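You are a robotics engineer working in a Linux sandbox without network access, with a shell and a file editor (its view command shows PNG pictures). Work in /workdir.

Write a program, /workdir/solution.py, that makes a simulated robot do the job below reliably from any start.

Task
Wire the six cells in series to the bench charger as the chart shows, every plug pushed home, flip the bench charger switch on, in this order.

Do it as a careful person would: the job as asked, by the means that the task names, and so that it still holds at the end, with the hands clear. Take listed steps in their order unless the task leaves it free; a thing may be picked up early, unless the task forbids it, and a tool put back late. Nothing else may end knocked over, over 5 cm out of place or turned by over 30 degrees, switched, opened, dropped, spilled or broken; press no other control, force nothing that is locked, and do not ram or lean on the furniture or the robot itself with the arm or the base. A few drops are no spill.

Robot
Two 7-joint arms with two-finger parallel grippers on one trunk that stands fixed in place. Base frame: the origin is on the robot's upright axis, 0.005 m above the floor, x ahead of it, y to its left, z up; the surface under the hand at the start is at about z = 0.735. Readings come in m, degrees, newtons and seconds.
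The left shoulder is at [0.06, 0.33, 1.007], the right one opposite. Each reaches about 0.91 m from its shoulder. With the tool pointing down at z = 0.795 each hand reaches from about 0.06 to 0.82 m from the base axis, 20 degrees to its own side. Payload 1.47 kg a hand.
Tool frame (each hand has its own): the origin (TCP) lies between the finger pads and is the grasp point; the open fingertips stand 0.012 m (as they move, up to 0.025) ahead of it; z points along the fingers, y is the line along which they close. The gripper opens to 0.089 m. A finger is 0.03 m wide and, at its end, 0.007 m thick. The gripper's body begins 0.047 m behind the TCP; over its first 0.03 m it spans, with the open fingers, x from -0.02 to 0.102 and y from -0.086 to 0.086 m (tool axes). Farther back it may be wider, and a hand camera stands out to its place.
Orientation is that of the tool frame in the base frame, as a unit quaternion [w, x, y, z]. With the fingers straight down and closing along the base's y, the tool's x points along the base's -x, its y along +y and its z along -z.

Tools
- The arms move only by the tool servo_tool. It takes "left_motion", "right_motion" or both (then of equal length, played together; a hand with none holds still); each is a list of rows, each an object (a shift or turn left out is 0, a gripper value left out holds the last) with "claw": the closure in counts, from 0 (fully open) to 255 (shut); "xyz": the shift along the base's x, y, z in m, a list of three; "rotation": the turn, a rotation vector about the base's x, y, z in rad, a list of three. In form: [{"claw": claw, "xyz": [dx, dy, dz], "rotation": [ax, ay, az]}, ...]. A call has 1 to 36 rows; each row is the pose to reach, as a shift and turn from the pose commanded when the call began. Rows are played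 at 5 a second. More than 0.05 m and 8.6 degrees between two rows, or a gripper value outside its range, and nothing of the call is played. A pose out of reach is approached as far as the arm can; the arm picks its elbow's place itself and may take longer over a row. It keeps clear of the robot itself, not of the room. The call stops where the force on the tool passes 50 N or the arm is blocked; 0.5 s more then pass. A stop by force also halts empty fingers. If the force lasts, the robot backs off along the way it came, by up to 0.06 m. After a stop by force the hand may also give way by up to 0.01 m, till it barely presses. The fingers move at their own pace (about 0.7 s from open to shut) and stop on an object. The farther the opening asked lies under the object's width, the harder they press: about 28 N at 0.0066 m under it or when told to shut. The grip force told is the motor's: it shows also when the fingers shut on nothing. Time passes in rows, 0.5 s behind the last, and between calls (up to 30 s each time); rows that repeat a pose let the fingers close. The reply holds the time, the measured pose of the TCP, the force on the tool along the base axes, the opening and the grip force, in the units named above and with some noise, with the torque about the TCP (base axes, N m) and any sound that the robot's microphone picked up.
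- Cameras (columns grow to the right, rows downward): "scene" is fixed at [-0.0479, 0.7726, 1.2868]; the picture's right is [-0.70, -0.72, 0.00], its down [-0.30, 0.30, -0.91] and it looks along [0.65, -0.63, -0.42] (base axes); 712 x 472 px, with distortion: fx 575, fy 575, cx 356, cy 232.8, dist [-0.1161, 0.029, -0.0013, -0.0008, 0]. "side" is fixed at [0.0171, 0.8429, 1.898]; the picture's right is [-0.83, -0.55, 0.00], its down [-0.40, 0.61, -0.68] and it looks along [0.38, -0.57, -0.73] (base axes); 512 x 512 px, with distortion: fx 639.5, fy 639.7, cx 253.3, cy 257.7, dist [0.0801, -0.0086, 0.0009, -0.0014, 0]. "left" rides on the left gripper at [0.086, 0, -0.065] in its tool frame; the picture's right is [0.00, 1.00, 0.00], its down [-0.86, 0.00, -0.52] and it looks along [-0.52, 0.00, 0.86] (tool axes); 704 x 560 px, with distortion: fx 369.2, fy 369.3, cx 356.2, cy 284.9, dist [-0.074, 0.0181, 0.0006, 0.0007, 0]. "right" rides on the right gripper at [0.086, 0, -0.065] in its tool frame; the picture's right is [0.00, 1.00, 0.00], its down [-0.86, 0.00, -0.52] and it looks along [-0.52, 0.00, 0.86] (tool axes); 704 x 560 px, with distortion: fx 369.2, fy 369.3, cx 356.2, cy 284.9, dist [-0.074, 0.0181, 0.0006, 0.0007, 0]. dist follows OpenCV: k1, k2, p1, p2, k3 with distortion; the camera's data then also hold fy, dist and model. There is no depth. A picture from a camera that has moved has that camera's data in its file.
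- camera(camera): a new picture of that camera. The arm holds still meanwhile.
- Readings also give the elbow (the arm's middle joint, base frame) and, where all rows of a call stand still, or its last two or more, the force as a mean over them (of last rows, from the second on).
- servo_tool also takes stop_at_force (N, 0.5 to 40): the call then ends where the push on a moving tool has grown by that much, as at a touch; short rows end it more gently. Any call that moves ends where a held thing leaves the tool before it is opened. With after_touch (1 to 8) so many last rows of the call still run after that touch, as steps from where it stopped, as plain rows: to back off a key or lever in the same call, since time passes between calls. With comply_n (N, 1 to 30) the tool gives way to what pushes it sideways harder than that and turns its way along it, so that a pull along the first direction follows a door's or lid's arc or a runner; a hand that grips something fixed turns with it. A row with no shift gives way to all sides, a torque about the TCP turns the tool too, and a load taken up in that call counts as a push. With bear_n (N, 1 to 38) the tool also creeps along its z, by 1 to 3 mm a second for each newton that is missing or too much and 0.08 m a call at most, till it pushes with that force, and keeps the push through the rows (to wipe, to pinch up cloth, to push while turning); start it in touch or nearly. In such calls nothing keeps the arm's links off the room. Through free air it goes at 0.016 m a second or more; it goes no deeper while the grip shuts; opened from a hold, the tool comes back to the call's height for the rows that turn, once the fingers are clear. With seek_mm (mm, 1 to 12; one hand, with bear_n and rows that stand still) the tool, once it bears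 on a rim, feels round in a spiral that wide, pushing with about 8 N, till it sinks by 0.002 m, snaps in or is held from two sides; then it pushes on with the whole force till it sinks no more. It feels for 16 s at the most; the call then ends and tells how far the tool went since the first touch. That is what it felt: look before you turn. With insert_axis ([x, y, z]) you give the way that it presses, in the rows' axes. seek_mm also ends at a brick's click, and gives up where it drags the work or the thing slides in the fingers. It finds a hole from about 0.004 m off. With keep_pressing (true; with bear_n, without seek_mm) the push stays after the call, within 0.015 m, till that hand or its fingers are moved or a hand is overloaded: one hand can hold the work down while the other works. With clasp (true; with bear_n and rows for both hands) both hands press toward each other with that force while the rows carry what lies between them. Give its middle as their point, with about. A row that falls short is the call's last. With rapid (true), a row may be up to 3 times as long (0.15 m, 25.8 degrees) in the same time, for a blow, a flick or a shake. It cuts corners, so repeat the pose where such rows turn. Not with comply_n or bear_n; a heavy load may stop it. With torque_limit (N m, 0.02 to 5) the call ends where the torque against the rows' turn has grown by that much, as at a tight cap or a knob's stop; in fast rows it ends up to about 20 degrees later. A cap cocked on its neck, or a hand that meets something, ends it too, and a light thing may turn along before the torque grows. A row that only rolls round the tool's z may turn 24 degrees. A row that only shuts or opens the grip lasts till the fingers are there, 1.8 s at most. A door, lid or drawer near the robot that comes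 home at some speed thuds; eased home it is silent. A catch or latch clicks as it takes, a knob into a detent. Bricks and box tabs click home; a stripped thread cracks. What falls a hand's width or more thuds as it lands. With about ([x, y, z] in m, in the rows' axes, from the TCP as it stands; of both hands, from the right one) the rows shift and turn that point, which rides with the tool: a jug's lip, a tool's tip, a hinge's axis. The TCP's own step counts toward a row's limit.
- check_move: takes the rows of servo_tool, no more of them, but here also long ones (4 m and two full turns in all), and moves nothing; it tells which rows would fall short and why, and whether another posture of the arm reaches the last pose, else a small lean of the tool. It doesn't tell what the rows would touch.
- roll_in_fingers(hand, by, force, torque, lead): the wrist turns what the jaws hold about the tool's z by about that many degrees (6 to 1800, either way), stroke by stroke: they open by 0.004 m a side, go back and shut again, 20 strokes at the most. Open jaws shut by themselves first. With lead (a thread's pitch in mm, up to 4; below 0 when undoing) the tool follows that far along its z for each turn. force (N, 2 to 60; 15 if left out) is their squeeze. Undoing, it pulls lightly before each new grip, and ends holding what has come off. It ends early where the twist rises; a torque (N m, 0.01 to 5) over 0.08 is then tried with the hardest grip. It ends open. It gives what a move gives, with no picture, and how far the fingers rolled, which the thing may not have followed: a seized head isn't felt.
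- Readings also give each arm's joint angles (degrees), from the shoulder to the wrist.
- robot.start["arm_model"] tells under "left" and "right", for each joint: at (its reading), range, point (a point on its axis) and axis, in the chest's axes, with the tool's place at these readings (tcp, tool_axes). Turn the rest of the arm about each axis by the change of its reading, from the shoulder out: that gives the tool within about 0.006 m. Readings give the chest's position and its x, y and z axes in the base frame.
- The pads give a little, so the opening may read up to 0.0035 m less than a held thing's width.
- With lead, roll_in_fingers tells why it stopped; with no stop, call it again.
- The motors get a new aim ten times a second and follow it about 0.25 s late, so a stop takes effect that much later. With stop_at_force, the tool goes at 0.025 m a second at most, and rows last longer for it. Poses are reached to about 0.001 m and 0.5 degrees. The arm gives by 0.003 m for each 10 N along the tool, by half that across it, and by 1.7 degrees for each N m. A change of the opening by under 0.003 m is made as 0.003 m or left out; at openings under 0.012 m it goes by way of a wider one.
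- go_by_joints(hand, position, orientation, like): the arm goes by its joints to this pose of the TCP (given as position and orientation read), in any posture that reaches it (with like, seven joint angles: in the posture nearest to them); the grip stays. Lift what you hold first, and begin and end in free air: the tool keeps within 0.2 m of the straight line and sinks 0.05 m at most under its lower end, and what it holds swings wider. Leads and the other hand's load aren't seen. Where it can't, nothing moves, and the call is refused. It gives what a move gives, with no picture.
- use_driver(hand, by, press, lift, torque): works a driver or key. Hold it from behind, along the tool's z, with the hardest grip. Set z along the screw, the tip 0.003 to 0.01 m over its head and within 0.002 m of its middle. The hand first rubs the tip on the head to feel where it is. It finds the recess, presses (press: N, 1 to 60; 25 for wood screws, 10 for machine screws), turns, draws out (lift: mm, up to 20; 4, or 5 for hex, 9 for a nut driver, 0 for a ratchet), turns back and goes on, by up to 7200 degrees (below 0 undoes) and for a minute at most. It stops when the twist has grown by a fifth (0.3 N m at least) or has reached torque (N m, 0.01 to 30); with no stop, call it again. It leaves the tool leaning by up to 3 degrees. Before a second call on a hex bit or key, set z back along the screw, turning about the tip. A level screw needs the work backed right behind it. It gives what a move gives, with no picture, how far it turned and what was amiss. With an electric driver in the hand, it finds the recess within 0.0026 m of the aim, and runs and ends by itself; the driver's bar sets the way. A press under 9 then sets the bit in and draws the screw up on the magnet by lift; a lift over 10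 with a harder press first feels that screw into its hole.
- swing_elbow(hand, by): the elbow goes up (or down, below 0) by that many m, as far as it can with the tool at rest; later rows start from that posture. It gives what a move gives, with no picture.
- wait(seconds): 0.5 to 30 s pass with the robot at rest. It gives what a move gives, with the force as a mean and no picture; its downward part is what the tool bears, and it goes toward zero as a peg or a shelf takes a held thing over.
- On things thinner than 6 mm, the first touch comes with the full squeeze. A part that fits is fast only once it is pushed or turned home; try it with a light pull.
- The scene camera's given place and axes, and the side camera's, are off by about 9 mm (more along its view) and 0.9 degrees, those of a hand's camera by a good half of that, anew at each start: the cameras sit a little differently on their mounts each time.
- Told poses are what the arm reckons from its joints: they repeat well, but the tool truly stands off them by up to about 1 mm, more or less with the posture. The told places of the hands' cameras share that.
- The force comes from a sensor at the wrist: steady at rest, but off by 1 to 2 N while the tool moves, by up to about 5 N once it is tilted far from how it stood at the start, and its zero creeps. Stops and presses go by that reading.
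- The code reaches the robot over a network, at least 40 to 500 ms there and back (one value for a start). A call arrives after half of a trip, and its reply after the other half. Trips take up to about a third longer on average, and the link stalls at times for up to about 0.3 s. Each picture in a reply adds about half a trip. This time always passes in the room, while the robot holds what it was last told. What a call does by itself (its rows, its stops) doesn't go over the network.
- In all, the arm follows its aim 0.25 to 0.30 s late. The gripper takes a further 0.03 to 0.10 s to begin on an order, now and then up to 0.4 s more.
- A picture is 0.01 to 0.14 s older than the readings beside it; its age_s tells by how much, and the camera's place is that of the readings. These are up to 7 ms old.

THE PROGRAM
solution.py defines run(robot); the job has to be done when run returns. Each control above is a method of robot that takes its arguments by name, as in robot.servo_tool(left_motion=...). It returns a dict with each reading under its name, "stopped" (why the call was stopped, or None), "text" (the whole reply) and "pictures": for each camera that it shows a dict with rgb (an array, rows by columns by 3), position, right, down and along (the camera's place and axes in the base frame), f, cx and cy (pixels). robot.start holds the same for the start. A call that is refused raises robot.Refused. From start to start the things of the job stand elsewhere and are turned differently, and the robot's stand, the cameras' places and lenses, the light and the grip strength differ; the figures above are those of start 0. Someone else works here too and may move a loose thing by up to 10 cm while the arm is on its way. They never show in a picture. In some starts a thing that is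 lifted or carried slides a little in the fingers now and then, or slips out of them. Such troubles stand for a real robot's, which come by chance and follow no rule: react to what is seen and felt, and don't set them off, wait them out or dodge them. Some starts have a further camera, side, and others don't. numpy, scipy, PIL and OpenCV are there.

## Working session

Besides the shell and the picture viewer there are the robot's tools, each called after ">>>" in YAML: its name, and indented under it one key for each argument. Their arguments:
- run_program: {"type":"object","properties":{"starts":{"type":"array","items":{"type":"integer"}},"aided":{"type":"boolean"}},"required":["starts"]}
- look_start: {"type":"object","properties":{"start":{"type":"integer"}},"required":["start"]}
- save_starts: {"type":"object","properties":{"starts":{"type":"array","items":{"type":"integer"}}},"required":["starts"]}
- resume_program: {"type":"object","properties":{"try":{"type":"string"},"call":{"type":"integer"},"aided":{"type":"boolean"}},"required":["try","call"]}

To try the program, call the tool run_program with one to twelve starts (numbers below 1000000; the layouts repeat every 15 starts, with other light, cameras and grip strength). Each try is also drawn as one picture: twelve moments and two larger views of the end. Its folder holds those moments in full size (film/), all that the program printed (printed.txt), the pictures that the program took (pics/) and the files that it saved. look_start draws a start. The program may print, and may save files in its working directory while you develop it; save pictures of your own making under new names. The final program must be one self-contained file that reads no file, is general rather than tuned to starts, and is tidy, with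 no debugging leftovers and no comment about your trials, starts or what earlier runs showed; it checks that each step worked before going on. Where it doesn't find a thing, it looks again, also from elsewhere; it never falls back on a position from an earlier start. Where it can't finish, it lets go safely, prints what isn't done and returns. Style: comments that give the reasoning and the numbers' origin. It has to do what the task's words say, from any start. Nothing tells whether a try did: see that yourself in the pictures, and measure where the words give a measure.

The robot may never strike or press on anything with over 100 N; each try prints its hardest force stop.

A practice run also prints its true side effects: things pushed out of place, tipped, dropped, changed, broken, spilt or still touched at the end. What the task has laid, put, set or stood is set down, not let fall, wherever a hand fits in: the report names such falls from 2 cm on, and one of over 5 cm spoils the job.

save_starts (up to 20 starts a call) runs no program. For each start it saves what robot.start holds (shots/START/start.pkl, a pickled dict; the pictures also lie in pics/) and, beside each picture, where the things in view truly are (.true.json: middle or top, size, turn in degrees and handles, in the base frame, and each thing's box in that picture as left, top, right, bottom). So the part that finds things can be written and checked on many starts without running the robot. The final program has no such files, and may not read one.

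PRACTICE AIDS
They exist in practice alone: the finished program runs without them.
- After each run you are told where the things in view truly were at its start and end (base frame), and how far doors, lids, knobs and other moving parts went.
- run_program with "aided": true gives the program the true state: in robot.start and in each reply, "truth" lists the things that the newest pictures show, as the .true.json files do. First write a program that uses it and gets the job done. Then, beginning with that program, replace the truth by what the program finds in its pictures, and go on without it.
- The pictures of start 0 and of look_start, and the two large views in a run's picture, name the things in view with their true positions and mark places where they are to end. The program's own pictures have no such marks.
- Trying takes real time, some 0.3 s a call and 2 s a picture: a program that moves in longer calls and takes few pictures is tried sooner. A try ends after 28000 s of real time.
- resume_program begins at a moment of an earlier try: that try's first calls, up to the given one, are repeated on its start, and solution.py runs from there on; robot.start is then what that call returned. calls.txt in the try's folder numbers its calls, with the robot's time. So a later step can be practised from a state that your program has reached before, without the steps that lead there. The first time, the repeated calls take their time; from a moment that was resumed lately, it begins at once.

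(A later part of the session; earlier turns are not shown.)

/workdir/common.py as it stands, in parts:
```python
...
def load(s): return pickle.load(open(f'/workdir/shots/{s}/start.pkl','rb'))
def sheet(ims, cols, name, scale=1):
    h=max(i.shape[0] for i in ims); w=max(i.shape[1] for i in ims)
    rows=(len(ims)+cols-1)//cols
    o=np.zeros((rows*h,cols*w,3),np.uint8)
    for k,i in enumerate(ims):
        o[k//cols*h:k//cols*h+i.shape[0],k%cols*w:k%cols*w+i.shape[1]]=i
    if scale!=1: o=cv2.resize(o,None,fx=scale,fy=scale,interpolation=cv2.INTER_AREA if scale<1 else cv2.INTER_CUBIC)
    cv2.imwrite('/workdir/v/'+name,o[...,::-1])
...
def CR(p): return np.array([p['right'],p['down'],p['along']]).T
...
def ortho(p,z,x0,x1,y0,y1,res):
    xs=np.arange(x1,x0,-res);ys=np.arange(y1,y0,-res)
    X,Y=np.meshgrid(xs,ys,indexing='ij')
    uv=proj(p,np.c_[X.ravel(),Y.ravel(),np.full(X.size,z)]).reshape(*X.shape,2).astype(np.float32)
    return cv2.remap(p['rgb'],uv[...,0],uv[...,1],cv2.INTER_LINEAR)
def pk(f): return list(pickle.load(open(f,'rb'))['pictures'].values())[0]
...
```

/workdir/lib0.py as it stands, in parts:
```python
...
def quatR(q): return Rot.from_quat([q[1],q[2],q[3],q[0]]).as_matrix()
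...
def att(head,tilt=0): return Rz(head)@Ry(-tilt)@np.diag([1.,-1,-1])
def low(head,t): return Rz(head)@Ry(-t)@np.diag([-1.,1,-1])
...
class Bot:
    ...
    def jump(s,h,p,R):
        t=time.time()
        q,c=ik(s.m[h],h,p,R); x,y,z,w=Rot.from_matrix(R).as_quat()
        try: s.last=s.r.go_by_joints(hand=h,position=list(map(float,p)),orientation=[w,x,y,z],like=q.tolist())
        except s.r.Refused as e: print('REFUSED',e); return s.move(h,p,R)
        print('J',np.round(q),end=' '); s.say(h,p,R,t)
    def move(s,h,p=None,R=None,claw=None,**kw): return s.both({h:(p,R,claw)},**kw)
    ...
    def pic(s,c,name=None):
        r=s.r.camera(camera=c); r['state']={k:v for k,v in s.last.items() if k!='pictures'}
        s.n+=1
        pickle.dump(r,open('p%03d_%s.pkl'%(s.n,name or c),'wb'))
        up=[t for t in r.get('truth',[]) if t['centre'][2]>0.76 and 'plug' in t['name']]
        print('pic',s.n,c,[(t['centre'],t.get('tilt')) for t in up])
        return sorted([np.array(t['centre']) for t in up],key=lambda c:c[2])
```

View /workdir/v/a.png

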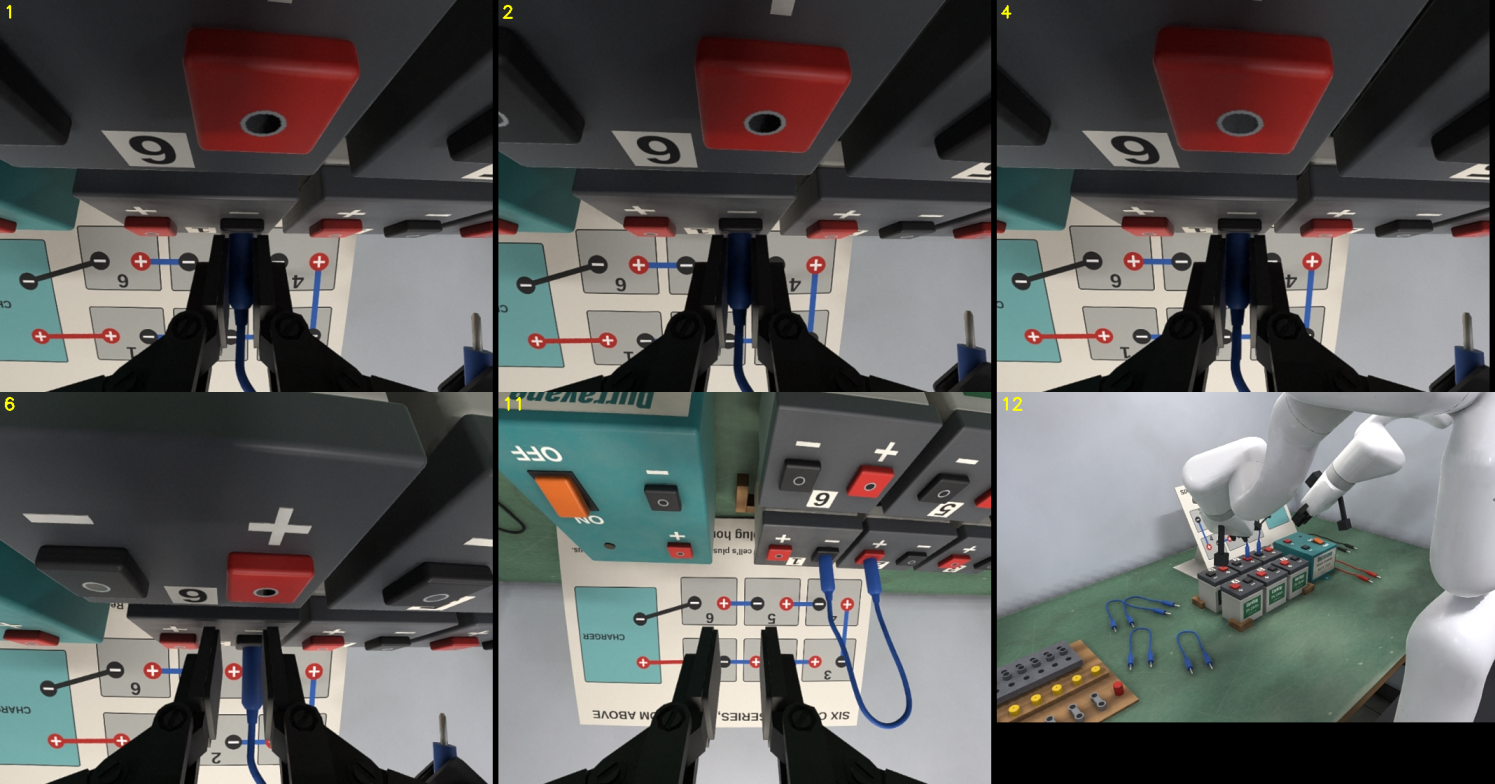

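```bash
cd /workdir; df -h . | tail -1; python3 - <<'E'
from common import *
from lib0 import quatR
P=[];M=[]
for s in range(15):
    S=load(s)
    for h in ('left','right'):
        R=quatR(S[h+'_orientation']);p=S['pictures'][h]
        P.append(R.T@(p['position']-S[h+'_position']));M.append(R.T@CR(p))
    print(s,[(S['pictures'][h]['cx'],S['pictures'][h]['dist'][0]) for h in ('left','right')],end=';') if s<4 else 0
print(np.mean(P,0),np.std(P,0));print(np.mean(M,0))
E
cat > e6.py <<'E'
def run(robot):
    b=Bot(robot)
    b.jump('left',[0.38,0.40,1.1],att(0,20))
    b.jump('right',[0.50,-0.10,1.06],att(15,25)); b.pic('right')
    b.move('right',[0.56,-0.30,1.03],att(0,28)); b.pic('right')
    b.move('right',[0.55,-0.06,0.99],att(30,31)); b.pic('right')
    b.jump('right',[0.50,-0.08,1.0],low(5,5)); b.pic('right')
    b.move('right',[0.52,0.06,1.0],low(5,37)); b.pic('right')
    b.move('right',[0.58,-0.06,0.96],low(5,37)); b.pic('right')
    b.move('right',[0.42,-0.25,1.08],low(-10,20))
    b.move('left',[0.45,0.30,1.03],att(0,28)); b.pic('left')
    b.move('left',[0.62,0.33,1.03],att(0,28)); b.pic('left')
    b.move('left',[0.55,0.08,0.99],att(-30,31)); b.pic('left')
    b.jump('left',[0.55,0.16,1.0],low(-60,5)); b.pic('left')
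    b.move('left',[0.52,0.10,1.0],low(-60,37)); b.pic('left')
    b.move('left',[0.60,0.18,0.96],low(-60,37)); b.pic('left')
E
cat lib0.py e6.py > solution.py
```

```text
/dev/vda        252G  1.6G   80G   2% /
0 [(356.2, np.float64(-0.074)), (356.2, np.float64(-0.074))];1 [(356.2, np.float64(-0.074)), (356.2, np.float64(-0.074))];2 [(356.2, np.float64(-0.074)), (356.2, np.float64(-0.074))];3 [(356.2, np.float64(-0.074)), (356.2, np.float64(-0.074))];[ 0.0867  0.0007 -0.0648] [0.0003 0.0004 0.0003]
[[-0.0003 -0.856  -0.517 ]
 [ 1.     -0.0002 -0.0002]
 [ 0.0001 -0.517   0.856 ]]
```

>>> run_program:
  starts: [2,4,7,13]

```text
start 2: the program ran to its end; ended at 37 s after 26 calls; force stops 0; side effects: none; picture: runs/008_start2/film.png
truly, at the start (base frame, m): blue lead middle [0.64, 0.281, 0.751]; blue plug middle [0.556, 0.286, 0.754], turned -79.0 degrees; blue plug middle [0.563, 0.245, 0.754], turned -79.0 degrees; blue lead middle [0.568, 0.355, 0.751]; blue plug middle [0.497, 0.4, 0.754], turned -108.0 degrees; blue plug middle [0.484, 0.36, 0.754], turned -108.0 degrees; blue lead middle [0.742, 0.384, 0.751]; blue plug middle [0.693, 0.434, 0.754], turned -126.0 degrees; blue plug middle [0.669, 0.4, 0.754], turned -126.0 degrees; blue lead middle [0.811, 0.221, 0.751]; blue plug middle [0.747, 0.277, 0.754], turned -116.0 degrees; blue plug middle [0.728, 0.239, 0.754], turned -116.0 degrees; blue lead middle [0.856, 0.378, 0.751]; blue plug middle [0.772, 0.372, 0.754], turned -71.0 degrees; blue plug middle [0.785, 0.332, 0.754], turned -72.0 degrees; red lead middle [0.669, -0.264, 0.751]
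truly, at the end (base frame, m): blue lead middle [0.64, 0.281, 0.751]; blue plug middle [0.556, 0.286, 0.754], turned -79.0 degrees; blue plug middle [0.563, 0.245, 0.754], turned -79.0 degrees; blue lead middle [0.568, 0.355, 0.751]; blue plug middle [0.497, 0.4, 0.754], turned -108.0 degrees; blue plug middle [0.484, 0.36, 0.754], turned -108.0 degrees; blue lead middle [0.742, 0.384, 0.751]; blue plug middle [0.693, 0.434, 0.754], turned -126.0 degrees; blue plug middle [0.669, 0.4, 0.754], turned -126.0 degrees; blue lead middle [0.811, 0.221, 0.751]; blue plug middle [0.747, 0.277, 0.754], turned -116.0 degrees; blue plug middle [0.728, 0.239, 0.754], turned -116.0 degrees; blue lead middle [0.856, 0.378, 0.751]; blue plug middle [0.772, 0.372, 0.754], turned -71.0 degrees; blue plug middle [0.785, 0.332, 0.754], turned -72.0 degrees; red lead middle [0.669, -0.264, 0.751]
J [-15. -46.  -1. 139.   5.  67. -17.] left t 3.4 at [0.3801, 0.3998, 1.1002] err [ 0.1 -0.2  0.2] 0.3 F [-0.2, -0.1, 0.1] op 0.0888 0.1 [-14. -46.  -1. 139.   5.  67. -16.] None 2.9s
J [ 29. -14.   0. 125.  -9.  45.  19.] right t 7.4 at [0.5, -0.0998, 1.0599] err [ 0.   0.2 -0.1] 0.3 F [0.3, -1.7, 0.2] op 0.0888 0.0 [ 27. -14.   2. 125.  -8.  45.  19.] None 3.7s
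pic 1 right []
right t 9.7 at [0.5599, -0.3005, 1.0302] err [-0.1 -0.5  0.2] 0.4 F [0.6, -2.0, -0.3] op 0.0888 0.0 [ 16. -15. -12. 132.  -8.  34.   9.] None 1.8s
pic 2 right []
right t 12.1 at [0.5505, -0.059, 0.9902] err [0.5 1.  0.2] 0.4 F [0.7, -1.2, 0.8] op 0.0888 0.1 [ 30.  -1.  -1. 127.   2.  23.  -3.] None 2.0s
pic 3 right []
J [  31.    2.   -0.  110.   -2.   63. -154.] right t 16.2 at [0.4999, -0.0795, 1.0003] err [-0.1  0.5  0.3] 0.3 F [0.4, -0.1, -0.2] op 0.0888 0.1 [  29.    2.    2.  110.   -3.   63. -154.] None 3.6s
pic 4 right []
right t 18.1 at [0.5204, 0.0591, 0.9997] err [ 0.4 -0.9 -0.3] 0.4 F [0.4, -3.0, -0.6] op 0.0888 0.1 [  39.    8.    7.  113.  -42.   37. -110.] None 1.5s
pic 5 right []
right t 19.8 at [0.5796, -0.059, 0.9602] err [-0.4  1.   0.2] 0.3 F [0.4, -2.5, -0.1] op 0.0888 0.1 [  28.    6.    0.  124.  -43.   21. -120.] None 1.4s
pic 6 right []
right t 22.3 at [0.4195, -0.2503, 1.0785] err [-0.5 -0.3 -1.5] 0.2 F [0.5, -1.5, -0.9] op 0.0888 0.0 [  28.  -37.   -8.  136.  -17.   64. -143.] None 2.3s
left t 24.0 at [0.4493, 0.2997, 1.0295] err [-0.7 -0.3 -0.5] 0.3 F [-0.2, 0.0, 0.0] op 0.0888 0.1 [-10. -39.  14. 150.  10.  41.  -3.] None 1.8s
pic 7 left []
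left t 26.1 at [0.621, 0.3311, 1.0297] err [ 1.   1.1 -0.3] 0.5 F [0.0, 0.2, 0.1] op 0.0888 0.1 [-15.  -3.  14. 120.   2.  34.  -2.] None 1.6s
pic 8 left []
left t 28.6 at [0.5495, 0.0795, 0.9895] err [-0.5 -0.5 -0.5] 0.4 F [0.2, 0.1, -0.1] op 0.0888 0.1 [  1.  -4.  26. 130.   7.  23.  -8.] None 2.1s
pic 9 left []
J [ 18.   5.   0. 106.   4.  65. 136.] left t 32.6 at [0.55, 0.1605, 0.9992] err [ 0.   0.5 -0.8] 0.3 F [-0.1, -0.1, 0.1] op 0.0888 0.1 [ 15.   6.   3. 106.   3.  65. 137.] None 3.7s
pic 10 left []
left t 34.6 at [0.5203, 0.0996, 1.0007] err [ 0.3 -0.4  0.7] 0.3 F [0.2, -0.4, 0.4] op 0.0888 0.1 [ 18.  -9.   2. 132.  44.  34. 109.] None 1.6s
pic 11 left []
left t 36.3 at [0.6005, 0.1799, 0.9595] err [ 0.5 -0.1 -0.5] 0.3 F [-0.2, 0.1, 0.1] op 0.0888 0.0 [ 12.   6.  -5. 121.  49.  40.  93.] None 1.4s
pic 12 left []

start 4: the program ran to its end; ended at 45 s after 26 calls; force stops 0; side effects: none; picture: runs/008_start4/film.png
truly, at the start (base frame, m): blue lead middle [0.667, 0.196, 0.734]; blue plug middle [0.607, 0.248, 0.738], turned -118.0 degrees; blue plug middle [0.587, 0.211, 0.738], turned -118.0 degrees; blue lead middle [0.699, 0.295, 0.735]; blue plug middle [0.624, 0.337, 0.738], turned -101.0 degrees; blue plug middle [0.616, 0.296, 0.738], turned -101.0 degrees; blue lead middle [0.514, 0.383, 0.735]; blue plug middle [0.434, 0.413, 0.738], turned -96.0 degrees; blue plug middle [0.43, 0.371, 0.738], turned -96.0 degrees; blue lead middle [0.798, 0.203, 0.735]; blue plug middle [0.725, 0.238, 0.738], turned -109.0 degrees; blue plug middle [0.712, 0.199, 0.738], turned -110.0 degrees; blue lead middle [0.801, 0.355, 0.735]; blue plug middle [0.717, 0.363, 0.738], turned -81.0 degrees; blue plug middle [0.723, 0.322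, 0.738], turned -81.0 degrees; red lead middle [0.643, -0.311, 0.736]
truly, at the end (base frame, m): blue lead middle [0.667, 0.196, 0.734]; blue plug middle [0.607, 0.248, 0.738], turned -118.0 degrees; blue plug middle [0.587, 0.211, 0.738], turned -118.0 degrees; blue lead middle [0.699, 0.295, 0.735]; blue plug middle [0.624, 0.337, 0.738], turned -101.0 degrees; blue plug middle [0.616, 0.296, 0.738], turned -101.0 degrees; blue lead middle [0.514, 0.383, 0.735]; blue plug middle [0.434, 0.413, 0.738], turned -96.0 degrees; blue plug middle [0.43, 0.371, 0.738], turned -96.0 degrees; blue lead middle [0.798, 0.203, 0.735]; blue plug middle [0.725, 0.238, 0.738], turned -109.0 degrees; blue plug middle [0.712, 0.199, 0.738], turned -110.0 degrees; blue lead middle [0.801, 0.355, 0.735]; blue plug middle [0.717, 0.363, 0.738], turned -81.0 degrees; blue plug middle [0.723, 0.322, 0.738], turned -81.0 degrees; red lead middle [0.643, -0.311, 0.736]
J [-15. -46.  -1. 139.   5.  67. -17.] left t 4.0 at [0.3799, 0.3995, 1.1] err [-0.1 -0.5  0. ] 0.2 F [0.1, 0.3, -0.1] op 0.0887 0.1 [-14. -46.  -1. 139.   5.  67. -16.] None 3.8s
J [ 29. -14.   0. 125.  -9.  45.  19.] right t 8.2 at [0.5, -0.0997, 1.06] err [0.  0.3 0. ] 0.4 F [-0.3, 0.0, 0.3] op 0.0887 0.0 [ 28. -14.   1. 125.  -8.  45.  19.] None 3.7s
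pic 1 right []
right t 10.9 at [0.5603, -0.3004, 1.0296] err [ 0.3 -0.4 -0.4] 0.2 F [-0.3, 0.2, 0.4] op 0.0887 0.0 [ 17. -14. -12. 132.  -8.  35.  10.] None 2.0s
pic 2 right []
right t 13.5 at [0.55, -0.0604, 0.9902] err [ 0.  -0.4  0.2] 0.5 F [0.0, -0.3, 0.2] op 0.0887 0.0 [ 31.  -2.  -2. 128.   2.  23.  -2.] None 2.0s
pic 3 right []
J [  31.    2.   -0.  110.   -2.   63. -154.] right t 18.0 at [0.4995, -0.0794, 0.9995] err [-0.5  0.6 -0.5] 0.2 F [0.0, 0.1, 0.3] op 0.0887 0.1 [  30.    2.    1.  110.   -3.   63. -153.] None 3.6s
pic 4 right []
right t 21.1 at [0.5217, 0.0578, 1.0002] err [ 1.7 -2.2  0.2] 0.3 F [-0.2, 0.1, 0.4] op 0.0887 0.0 [  40.    8.    6.  113.  -42.   37. -111.] None 2.3s
pic 5 right []
right t 23.1 at [0.5783, -0.0587, 0.9606] err [-1.7  1.3  0.6] 0.1 F [-0.5, 0.2, 0.6] op 0.0887 0.1 [  29.    6.   -0.  124.  -42.   21. -120.] None 1.6s
pic 6 right []
right t 26.8 at [0.4212, -0.2502, 1.08] err [ 1.2 -0.2  0. ] 0.4 F [-0.2, 0.0, 0.1] op 0.0887 0.0 [  27.  -36.   -7.  136.  -16.   64. -144.] None 3.0s
left t 28.6 at [0.4503, 0.3002, 1.0296] err [ 0.3  0.2 -0.4] 0.7 F [-0.1, 0.5, -0.2] op 0.0887 0.0 [-10. -38.  14. 149.  10.  41.  -3.] None 1.8s
pic 7 left []
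left t 31.6 at [0.6199, 0.3302, 1.0305] err [-0.1  0.2  0.5] 0.5 F [-0.2, 0.4, 0.0] op 0.0887 0.1 [-15.  -3.  15. 121.   2.  34.  -2.] None 2.3s
pic 8 left []
left t 34.5 at [0.5488, 0.0796, 0.9898] err [-1.2 -0.4 -0.2] 0.2 F [-0.6, 0.3, -0.3] op 0.0887 0.0 [  0.  -4.  26. 130.   8.  23.  -9.] None 2.8s
pic 9 left []
J [ 18.   5.   0. 106.   4.  65. 136.] left t 38.8 at [0.5493, 0.1598, 1.0005] err [-0.7 -0.2  0.5] 0.3 F [-0.2, -0.1, 0.1] op 0.0887 0.1 [ 13.   5.   4. 106.   4.  65. 137.] None 3.9s
pic 10 left []
left t 41.9 at [0.5203, 0.1003, 1.0001] err [0.3 0.3 0.1] 0.3 F [-0.2, 0.4, 0.2] op 0.0887 0.0 [ 17.  -9.   4. 132.  44.  34. 109.] None 2.6s
pic 11 left []
left t 44.0 at [0.601, 0.18, 0.9595] err [ 1.   0.  -0.5] 0.3 F [-0.4, 0.4, 0.0] op 0.0887 0.1 [ 11.   6.  -3. 121.  48.  40.  93.] None 1.6s
pic 12 left []

start 7: the program ran to its end; ended at 37 s after 26 calls; force stops 0; side effects: none; picture: runs/008_start7/film.png
truly, at the start (base frame, m): blue lead middle [0.548, 0.128, 0.773]; blue plug middle [0.492, 0.095, 0.75], turned -56.0 degrees; blue plug middle [0.515, 0.06, 0.75], turned -57.0 degrees; blue lead middle [0.525, 0.326, 0.749]; blue plug middle [0.445, 0.293, 0.75], turned -56.0 degrees; blue plug middle [0.475, 0.26, 0.751], turned -50.0 degrees; blue lead middle [0.525, 0.332, 0.75]; blue plug middle [0.469, 0.397, 0.75], turned -128.0 degrees; blue plug middle [0.45, 0.367, 0.751], turned -128.0 degrees; blue lead middle [0.798, 0.197, 0.747]; blue plug middle [0.714, 0.207, 0.75], turned -82.0 degrees; blue plug middle [0.719, 0.166, 0.75], turned -83.0 degrees; blue lead middle [0.852, 0.332, 0.747]; blue plug middle [0.768, 0.321, 0.75], turned -68.0 degrees; blue plug middle [0.783, 0.282, 0.75], turned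 -68.0 degrees; red lead middle [0.664, -0.344, 0.747]
truly, at the end (base frame, m): blue lead middle [0.548, 0.128, 0.773]; blue plug middle [0.492, 0.095, 0.75], turned -56.0 degrees; blue plug middle [0.515, 0.06, 0.75], turned -57.0 degrees; blue lead middle [0.525, 0.326, 0.749]; blue plug middle [0.445, 0.293, 0.75], turned -56.0 degrees; blue plug middle [0.475, 0.26, 0.751], turned -50.0 degrees; blue lead middle [0.525, 0.332, 0.75]; blue plug middle [0.469, 0.397, 0.75], turned -128.0 degrees; blue plug middle [0.45, 0.367, 0.751], turned -128.0 degrees; blue lead middle [0.798, 0.197, 0.747]; blue plug middle [0.714, 0.207, 0.75], turned -82.0 degrees; blue plug middle [0.719, 0.166, 0.75], turned -83.0 degrees; blue lead middle [0.852, 0.332, 0.747]; blue plug middle [0.768, 0.321, 0.75], turned -68.0 degrees; blue plug middle [0.783, 0.282, 0.75], turned -68.0 degrees; red lead middle [0.664, -0.344, 0.747]
J [-15. -46.  -1. 139.   5.  67. -17.] left t 3.3 at [0.3801, 0.4004, 1.0998] err [ 0.1  0.4 -0.2] 0.2 F [0.3, 0.1, 0.3] op 0.0888 0.1 [-14. -46.  -1. 139.   5.  67. -16.] None 2.7s
J [ 29. -14.   0. 125.  -9.  45.  19.] right t 7.3 at [0.5004, -0.1004, 1.0593] err [ 0.4 -0.4 -0.7] 0.4 F [-0.1, 0.1, 0.0] op 0.0888 0.1 [ 31. -14.  -2. 125. -10.  45.  20.] None 3.5s
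pic 1 right []
right t 9.4 at [0.5597, -0.2997, 1.0303] err [-0.3  0.3  0.3] 0.4 F [-0.3, -0.2, -0.1] op 0.0888 0.0 [ 20. -15. -15. 132. -10.  34.  11.] None 1.7s
pic 2 right []
right t 11.5 at [0.5498, -0.0596, 0.9905] err [-0.2  0.4  0.5] 0.4 F [0.4, 0.0, -0.1] op 0.0888 0.0 [ 34.  -2.  -5. 128.   1.  23.  -2.] None 1.8s
pic 3 right []
J [  30.    2.   -0.  110.   -2.   63. -154.] right t 15.4 at [0.4998, -0.0804, 1.0004] err [-0.2 -0.4  0.4] 0.3 F [-0.1, -0.2, 0.0] op 0.0888 0.0 [  32.    2.   -2.  110.   -2.   63. -154.] None 3.4s
pic 4 right []
right t 17.9 at [0.5209, 0.0597, 0.9999] err [ 0.9 -0.3 -0.1] 0.4 F [-0.2, -0.2, -0.1] op 0.0888 0.1 [  42.    8.    4.  113.  -42.   38. -110.] None 2.0s
pic 5 right []
right t 19.5 at [0.5791, -0.0598, 0.9597] err [-0.9  0.2 -0.3] 0.2 F [-0.3, 0.3, 0.3] op 0.0888 0.1 [  31.    6.   -3.  124.  -42.   20. -121.] None 1.4s
pic 6 right []
right t 22.6 at [0.4205, -0.2495, 1.0803] err [0.5 0.5 0.3] 0.2 F [0.1, 0.0, 0.0] op 0.0888 0.1 [  29.  -36.   -8.  136.  -17.   64. -143.] None 2.7s
left t 24.1 at [0.4497, 0.2999, 1.0293] err [-0.3 -0.1 -0.7] 0.2 F [-0.3, 0.3, -0.2] op 0.0888 0.1 [-10. -39.  14. 150.  10.  40.  -3.] None 1.7s
pic 7 left []
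left t 26.7 at [0.6194, 0.3301, 1.0311] err [-0.6  0.1  1.1] 0.4 F [-0.2, 0.2, 0.0] op 0.0888 0.1 [-15.  -3.  15. 120.   2.  35.  -2.] None 2.0s
pic 8 left []
left t 29.0 at [0.5501, 0.0802, 0.9895] err [ 0.1  0.2 -0.5] 0.1 F [0.0, 0.1, 0.3] op 0.0888 0.1 [  0.  -4.  26. 129.   8.  23.  -9.] None 2.1s
pic 9 left []
J [ 18.   5.   0. 106.   4.  65. 136.] left t 33.6 at [0.5495, 0.1601, 1.0005] err [-0.5  0.1  0.5] 0.1 F [-0.1, 0.0, 0.3] op 0.0888 0.1 [ 12.   5.   6. 106.   3.  65. 137.] None 4.1s
pic 10 left []
left t 35.3 at [0.5204, 0.0999, 0.999] err [ 0.4 -0.1 -1. ] 0.2 F [-0.4, 0.0, 0.8] op 0.0888 0.1 [ 21.  -9.   0. 132.  43.  34. 109.] None 1.5s
pic 11 left []
left t 36.8 at [0.6007, 0.1799, 0.9599] err [ 0.7 -0.1 -0.1] 0.2 F [0.2, 0.1, 0.3] op 0.0888 0.0 [ 14.   6.  -7. 120.  49.  40.  94.] None 1.3s
pic 12 left []

start 13: the program ran to its end; ended at 36 s after 26 calls; force stops 0; side effects: none; picture: runs/008_start13/film.png
truly, at the start (base frame, m): blue lead middle [0.567, 0.195, 0.734]; blue plug middle [0.487, 0.224, 0.737], turned -95.0 degrees; blue plug middle [0.483, 0.182, 0.737], turned -95.0 degrees; blue lead middle [0.661, 0.219, 0.734]; blue plug middle [0.603, 0.281, 0.737], turned -122.0 degrees; blue plug middle [0.581, 0.245, 0.737], turned -122.0 degrees; blue lead middle [0.59, 0.371, 0.734]; blue plug middle [0.505, 0.367, 0.737], turned -73.0 degrees; blue plug middle [0.518, 0.327, 0.737], turned -73.0 degrees; blue lead middle [0.865, 0.192, 0.734]; blue plug middle [0.78, 0.194, 0.737], turned -77.0 degrees; blue plug middle [0.79, 0.153, 0.737], turned -77.0 degrees; blue lead middle [0.839, 0.287, 0.734]; blue plug middle [0.756, 0.305, 0.737], turned -87.0 degrees; blue plug middle [0.758, 0.263, 0.737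], turned -87.0 degrees; red lead middle [0.548, -0.315, 0.736]
truly, at the end (base frame, m): blue lead middle [0.567, 0.195, 0.734]; blue plug middle [0.487, 0.224, 0.737], turned -95.0 degrees; blue plug middle [0.483, 0.182, 0.737], turned -95.0 degrees; blue lead middle [0.661, 0.219, 0.734]; blue plug middle [0.603, 0.281, 0.737], turned -122.0 degrees; blue plug middle [0.581, 0.245, 0.737], turned -122.0 degrees; blue lead middle [0.59, 0.371, 0.734]; blue plug middle [0.505, 0.367, 0.737], turned -73.0 degrees; blue plug middle [0.518, 0.327, 0.737], turned -73.0 degrees; blue lead middle [0.865, 0.192, 0.734]; blue plug middle [0.78, 0.194, 0.737], turned -77.0 degrees; blue plug middle [0.79, 0.153, 0.737], turned -77.0 degrees; blue lead middle [0.839, 0.287, 0.734]; blue plug middle [0.756, 0.305, 0.737], turned -87.0 degrees; blue plug middle [0.758, 0.263, 0.737], turned -87.0 degrees; red lead middle [0.548, -0.315, 0.736]
J [-15. -46.  -1. 139.   5.  67. -17.] left t 3.3 at [0.3798, 0.3998, 1.1004] err [-0.2 -0.2  0.4] 0.2 F [0.3, -0.6, -0.5] op 0.0887 0.1 [-14. -46.  -1. 139.   5.  67. -16.] None 3.1s
J [ 29. -14.   0. 125.  -9.  45.  19.] right t 7.3 at [0.5003, -0.0999, 1.0596] err [ 0.3  0.1 -0.4] 0.1 F [0.6, 0.3, 0.7] op 0.0887 0.0 [ 30. -14.  -0. 125.  -9.  45.  20.] None 3.8s
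pic 1 right []
right t 9.6 at [0.5598, -0.2998, 1.0302] err [-0.2  0.2  0.2] 0.3 F [0.3, 0.8, 0.9] op 0.0887 0.0 [ 18. -14. -14. 132. -10.  35.  11.] None 1.9s
pic 2 right []
right t 11.9 at [0.5502, -0.06, 0.99] err [0.2 0.  0. ] 0.2 F [1.0, 0.2, 0.8] op 0.0887 0.0 [ 33.  -2.  -4. 128.   2.  23.  -3.] None 2.2s
pic 3 right []
J [  30.    2.   -0.  110.   -2.   63. -154.] right t 16.0 at [0.4996, -0.0799, 1.0007] err [-0.4  0.1  0.7] 0.1 F [0.0, 0.2, 0.1] op 0.0887 0.1 [  31.    2.   -1.  110.   -2.   63. -154.] None 3.7s
pic 4 right []
right t 17.9 at [0.5211, 0.0599, 0.9999] err [ 1.1 -0.1 -0.1] 0.1 F [0.7, 1.1, 1.0] op 0.0887 0.1 [  41.    8.    5.  113.  -42.   37. -110.] None 1.7s
pic 5 right []
right t 19.6 at [0.5791, -0.0593, 0.9594] err [-0.9  0.7 -0.6] 0.3 F [0.0, 0.9, 1.1] op 0.0887 0.2 [  30.    6.   -2.  124.  -42.   21. -121.] None 1.4s
pic 6 right []
right t 22.2 at [0.4196, -0.2505, 1.0794] err [-0.4 -0.5 -0.6] 0.4 F [0.1, 0.4, 0.6] op 0.0887 0.0 [  28.  -37.   -8.  137.  -17.   63. -143.] None 2.3s
left t 23.9 at [0.4497, 0.2998, 1.0292] err [-0.3 -0.2 -0.8] 0.5 F [0.9, -0.8, -0.9] op 0.0887 0.0 [-10. -39.  14. 150.  11.  41.  -3.] None 1.9s
pic 7 left []
left t 25.9 at [0.6207, 0.3303, 1.0298] err [ 0.7  0.3 -0.2] 0.1 F [0.7, -0.5, -0.7] op 0.0887 0.0 [-15.  -3.  15. 120.   1.  34.  -1.] None 1.7s
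pic 8 left []
left t 28.4 at [0.549, 0.0797, 0.9911] err [-1.  -0.3  1.1] 0.5 F [0.5, -1.3, -0.3] op 0.0887 0.0 [  0.  -4.  26. 130.   8.  22.  -9.] None 2.1s
pic 9 left []
J [ 18.   5.   0. 106.   4.  65. 136.] left t 32.5 at [0.5497, 0.16, 0.9988] err [-0.3  0.  -1.2] 0.3 F [0.4, -0.5, 0.0] op 0.0887 0.0 [ 15.   6.   3. 106.   3.  65. 137.] None 3.6s
pic 10 left []
left t 34.5 at [0.5203, 0.0998, 1.0008] err [ 0.3 -0.2  0.8] 0.3 F [0.5, -1.9, -0.7] op 0.0887 0.0 [ 18.  -9.   2. 132.  44.  34. 109.] None 1.8s
pic 11 left []
left t 36.2 at [0.6004, 0.1802, 0.9602] err [0.4 0.2 0.2] 0.3 F [0.6, -2.3, -0.1] op 0.0887 0.1 [ 12.   6.  -5. 121.  49.  40.  93.] None 1.4s
pic 12 left []
```

```bash
cd /workdir; python3 - <<'E'
from common import *
import glob
I=[]
for s in (2,4,7,13):
    for k in (1,2,7,8): I.append(pk(glob.glob(f'runs/008_start{s}/p{k:03d}_*')[0])['rgb'])
sheet(I,4,'a.png',0.68)
E
```

```text
(no output)
```

View /workdir/v/a.png

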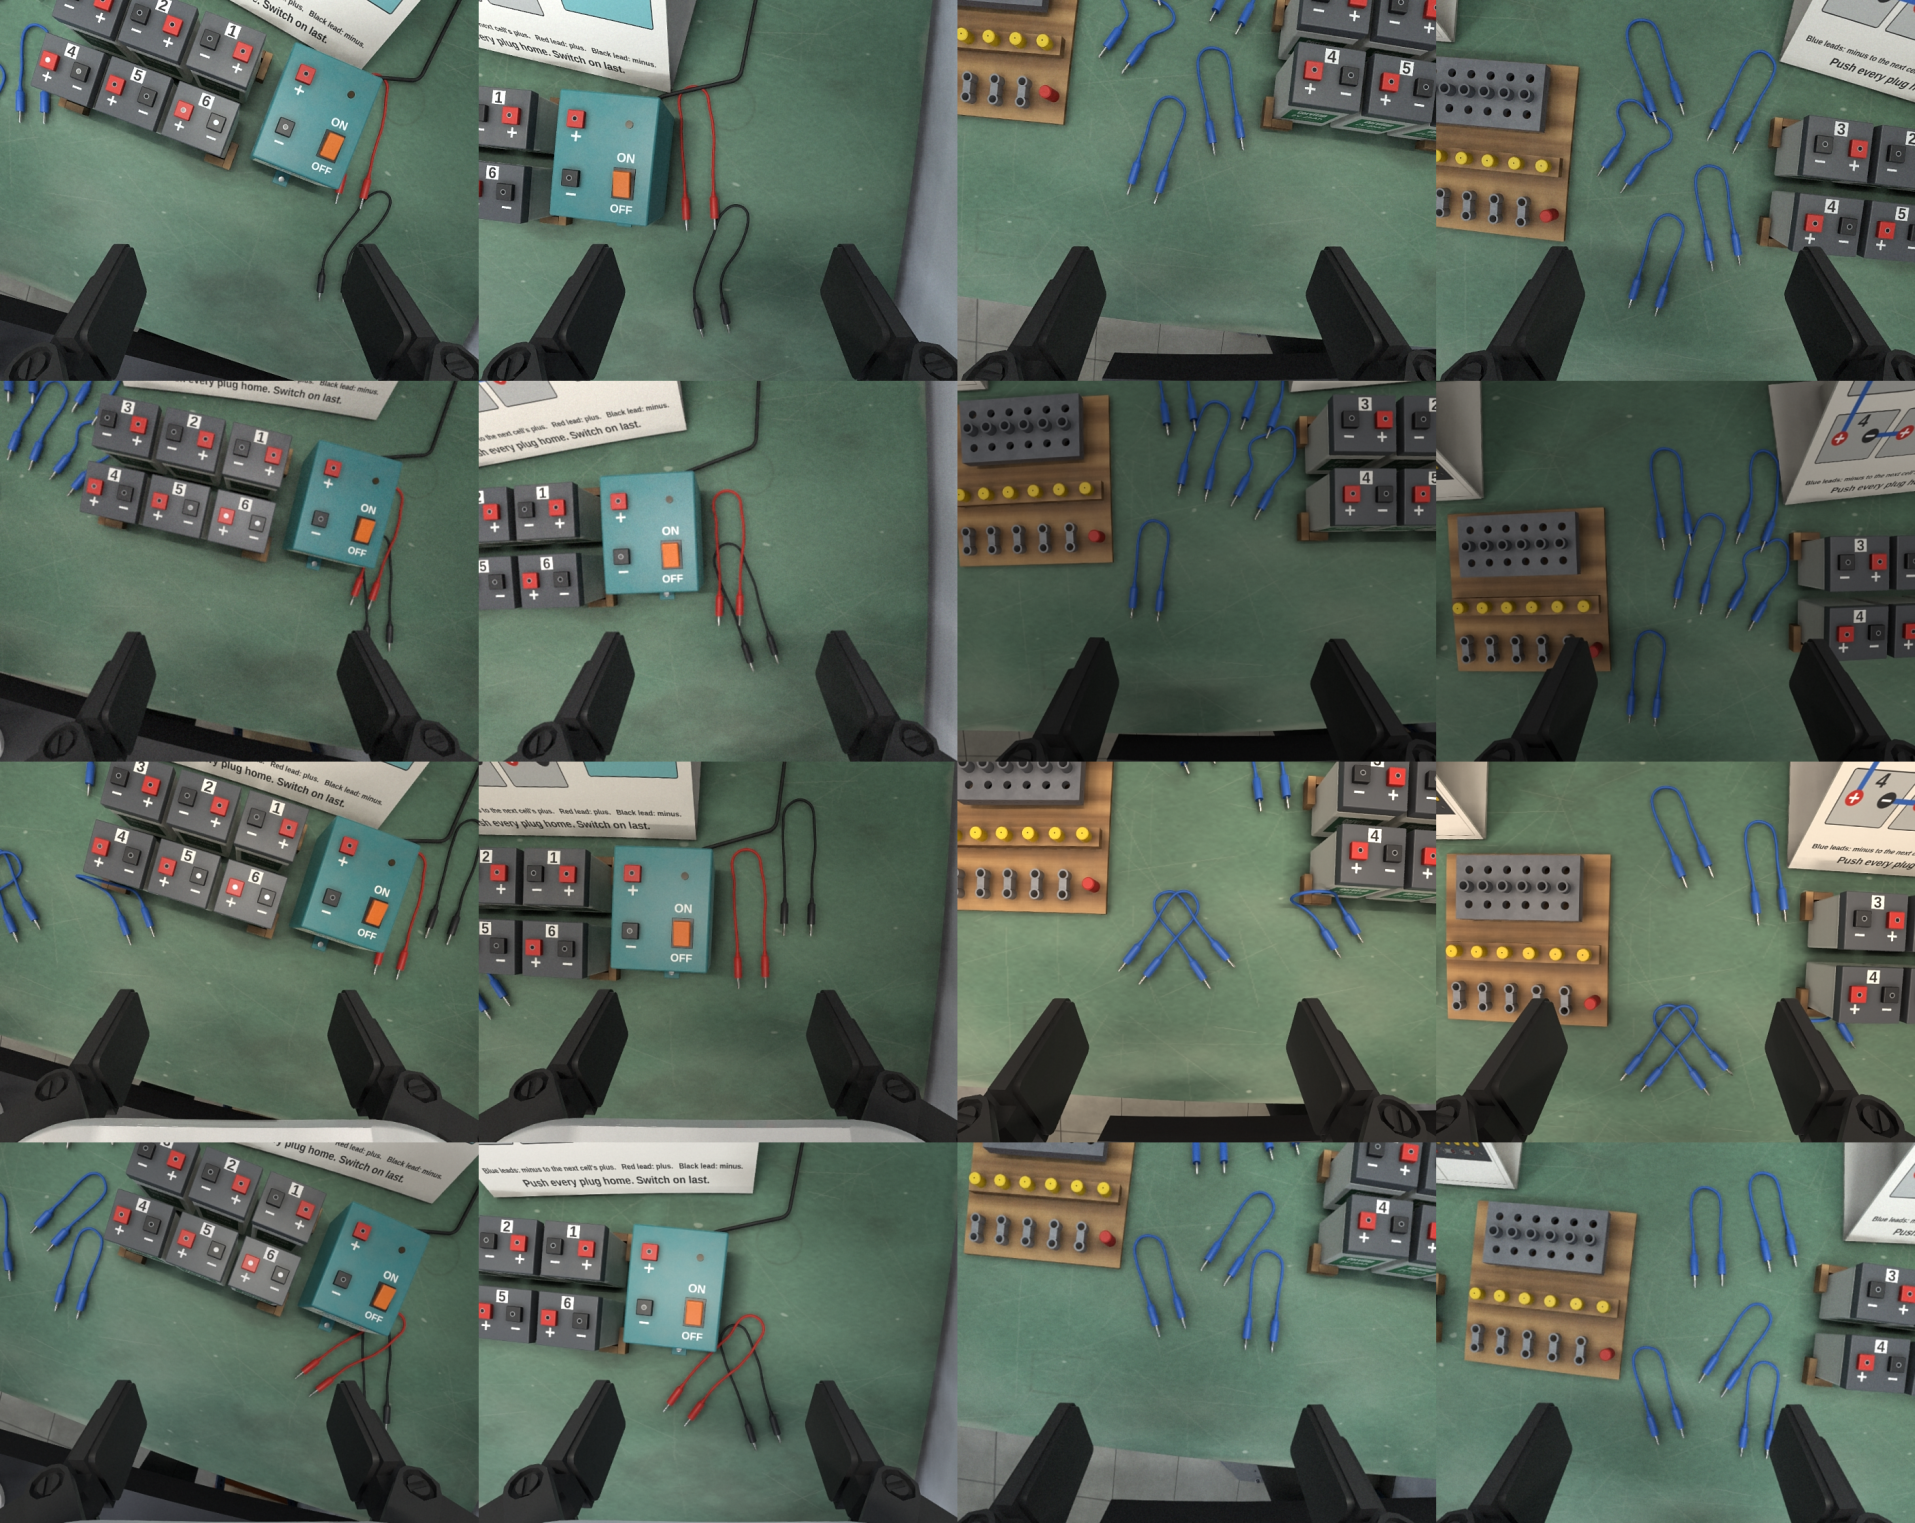

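```bash
cd /workdir; python3 - <<'E'
from common import *
from lib0 import quatR
import glob
for s in (2,4,7,13):
  for h in ('left','right'):
    P=[];M=[]
    for f in glob.glob(f'runs/008_start{s}/p*_{h}.pkl'):
        r=pickle.load(open(f,'rb'));S=r['state'];p=r['pictures'][h]
        R=quatR(S[h+'_orientation']);P.append(R.T@(p['position']-S[h+'_position']));M.append(R.T@CR(p))
    print(s,h,np.median(P,0),np.std(P,0),np.mean(M,0)[:,2],p['f'],p['cx'],p['cy'],p['dist'])
a=pk('runs/003_start0/p003_right.pkl')
I=[]
for c in ([0.6705,-0.0092],[0.581,-0.01],[0.606,-0.089]):
    o=ortho(a,0.8275,c[0]-.025,c[0]+.025,c[1]-.025,c[1]+.025,0.000125)
    for k in range(0,400,8): cv2.line(o,(k,0),(k,12 if k%40==0 else 6),(255,255,0),1)
    I.append(o)
sheet(I,3,'a.png')
E
```

```text
2 left [ 0.0867  0.0012 -0.0654] [0.0003 0.0005 0.0003] [-0.5167  0.0002  0.8562] 369.2 356.2 284.9 [-0.074   0.0181  0.0006  0.0007  0.    ]
2 right [ 0.0869  0.0002 -0.0646] [0.0003 0.0005 0.0004] [-0.517   0.0003  0.856 ] 369.2 356.2 284.9 [-0.074   0.0181  0.0006  0.0007  0.    ]
4 left [ 0.0867  0.0008 -0.0651] [0.0002 0.0002 0.0003] [-0.517   0.0007  0.856 ] 369.2 356.2 284.9 [-0.074   0.0181  0.0006  0.0007  0.    ]
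4 right [ 0.0868  0.0003 -0.0648] [0.0002 0.0006 0.0004] [-0.5166 -0.0006  0.8562] 369.2 356.2 284.9 [-0.074   0.0181  0.0006  0.0007  0.    ]
7 left [ 0.0868  0.0012 -0.0651] [0.0001 0.0002 0.0001] [-0.5162  0.0003  0.8565] 369.2 356.2 284.9 [-0.074   0.0181  0.0006  0.0007  0.    ]
7 right [ 0.0874  0.0003 -0.0642] [0.0001 0.0004 0.0002] [-0.5173  0.0005  0.8558] 369.2 356.2 284.9 [-0.074   0.0181  0.0006  0.0007  0.    ]
13 left [ 0.0866  0.0012 -0.0653] [0.0002 0.0003 0.0001] [-0.5172 -0.0007  0.8559] 369.2 356.2 284.9 [-0.074   0.0181  0.0006  0.0007  0.    ]
13 right [ 0.0868  0.0002 -0.0645] [0.0004 0.0005 0.0002] [-0.5174 -0.0009  0.8558] 369.2 356.2 284.9 [-0.074   0.0181  0.0006  0.0007  0.    ]
```

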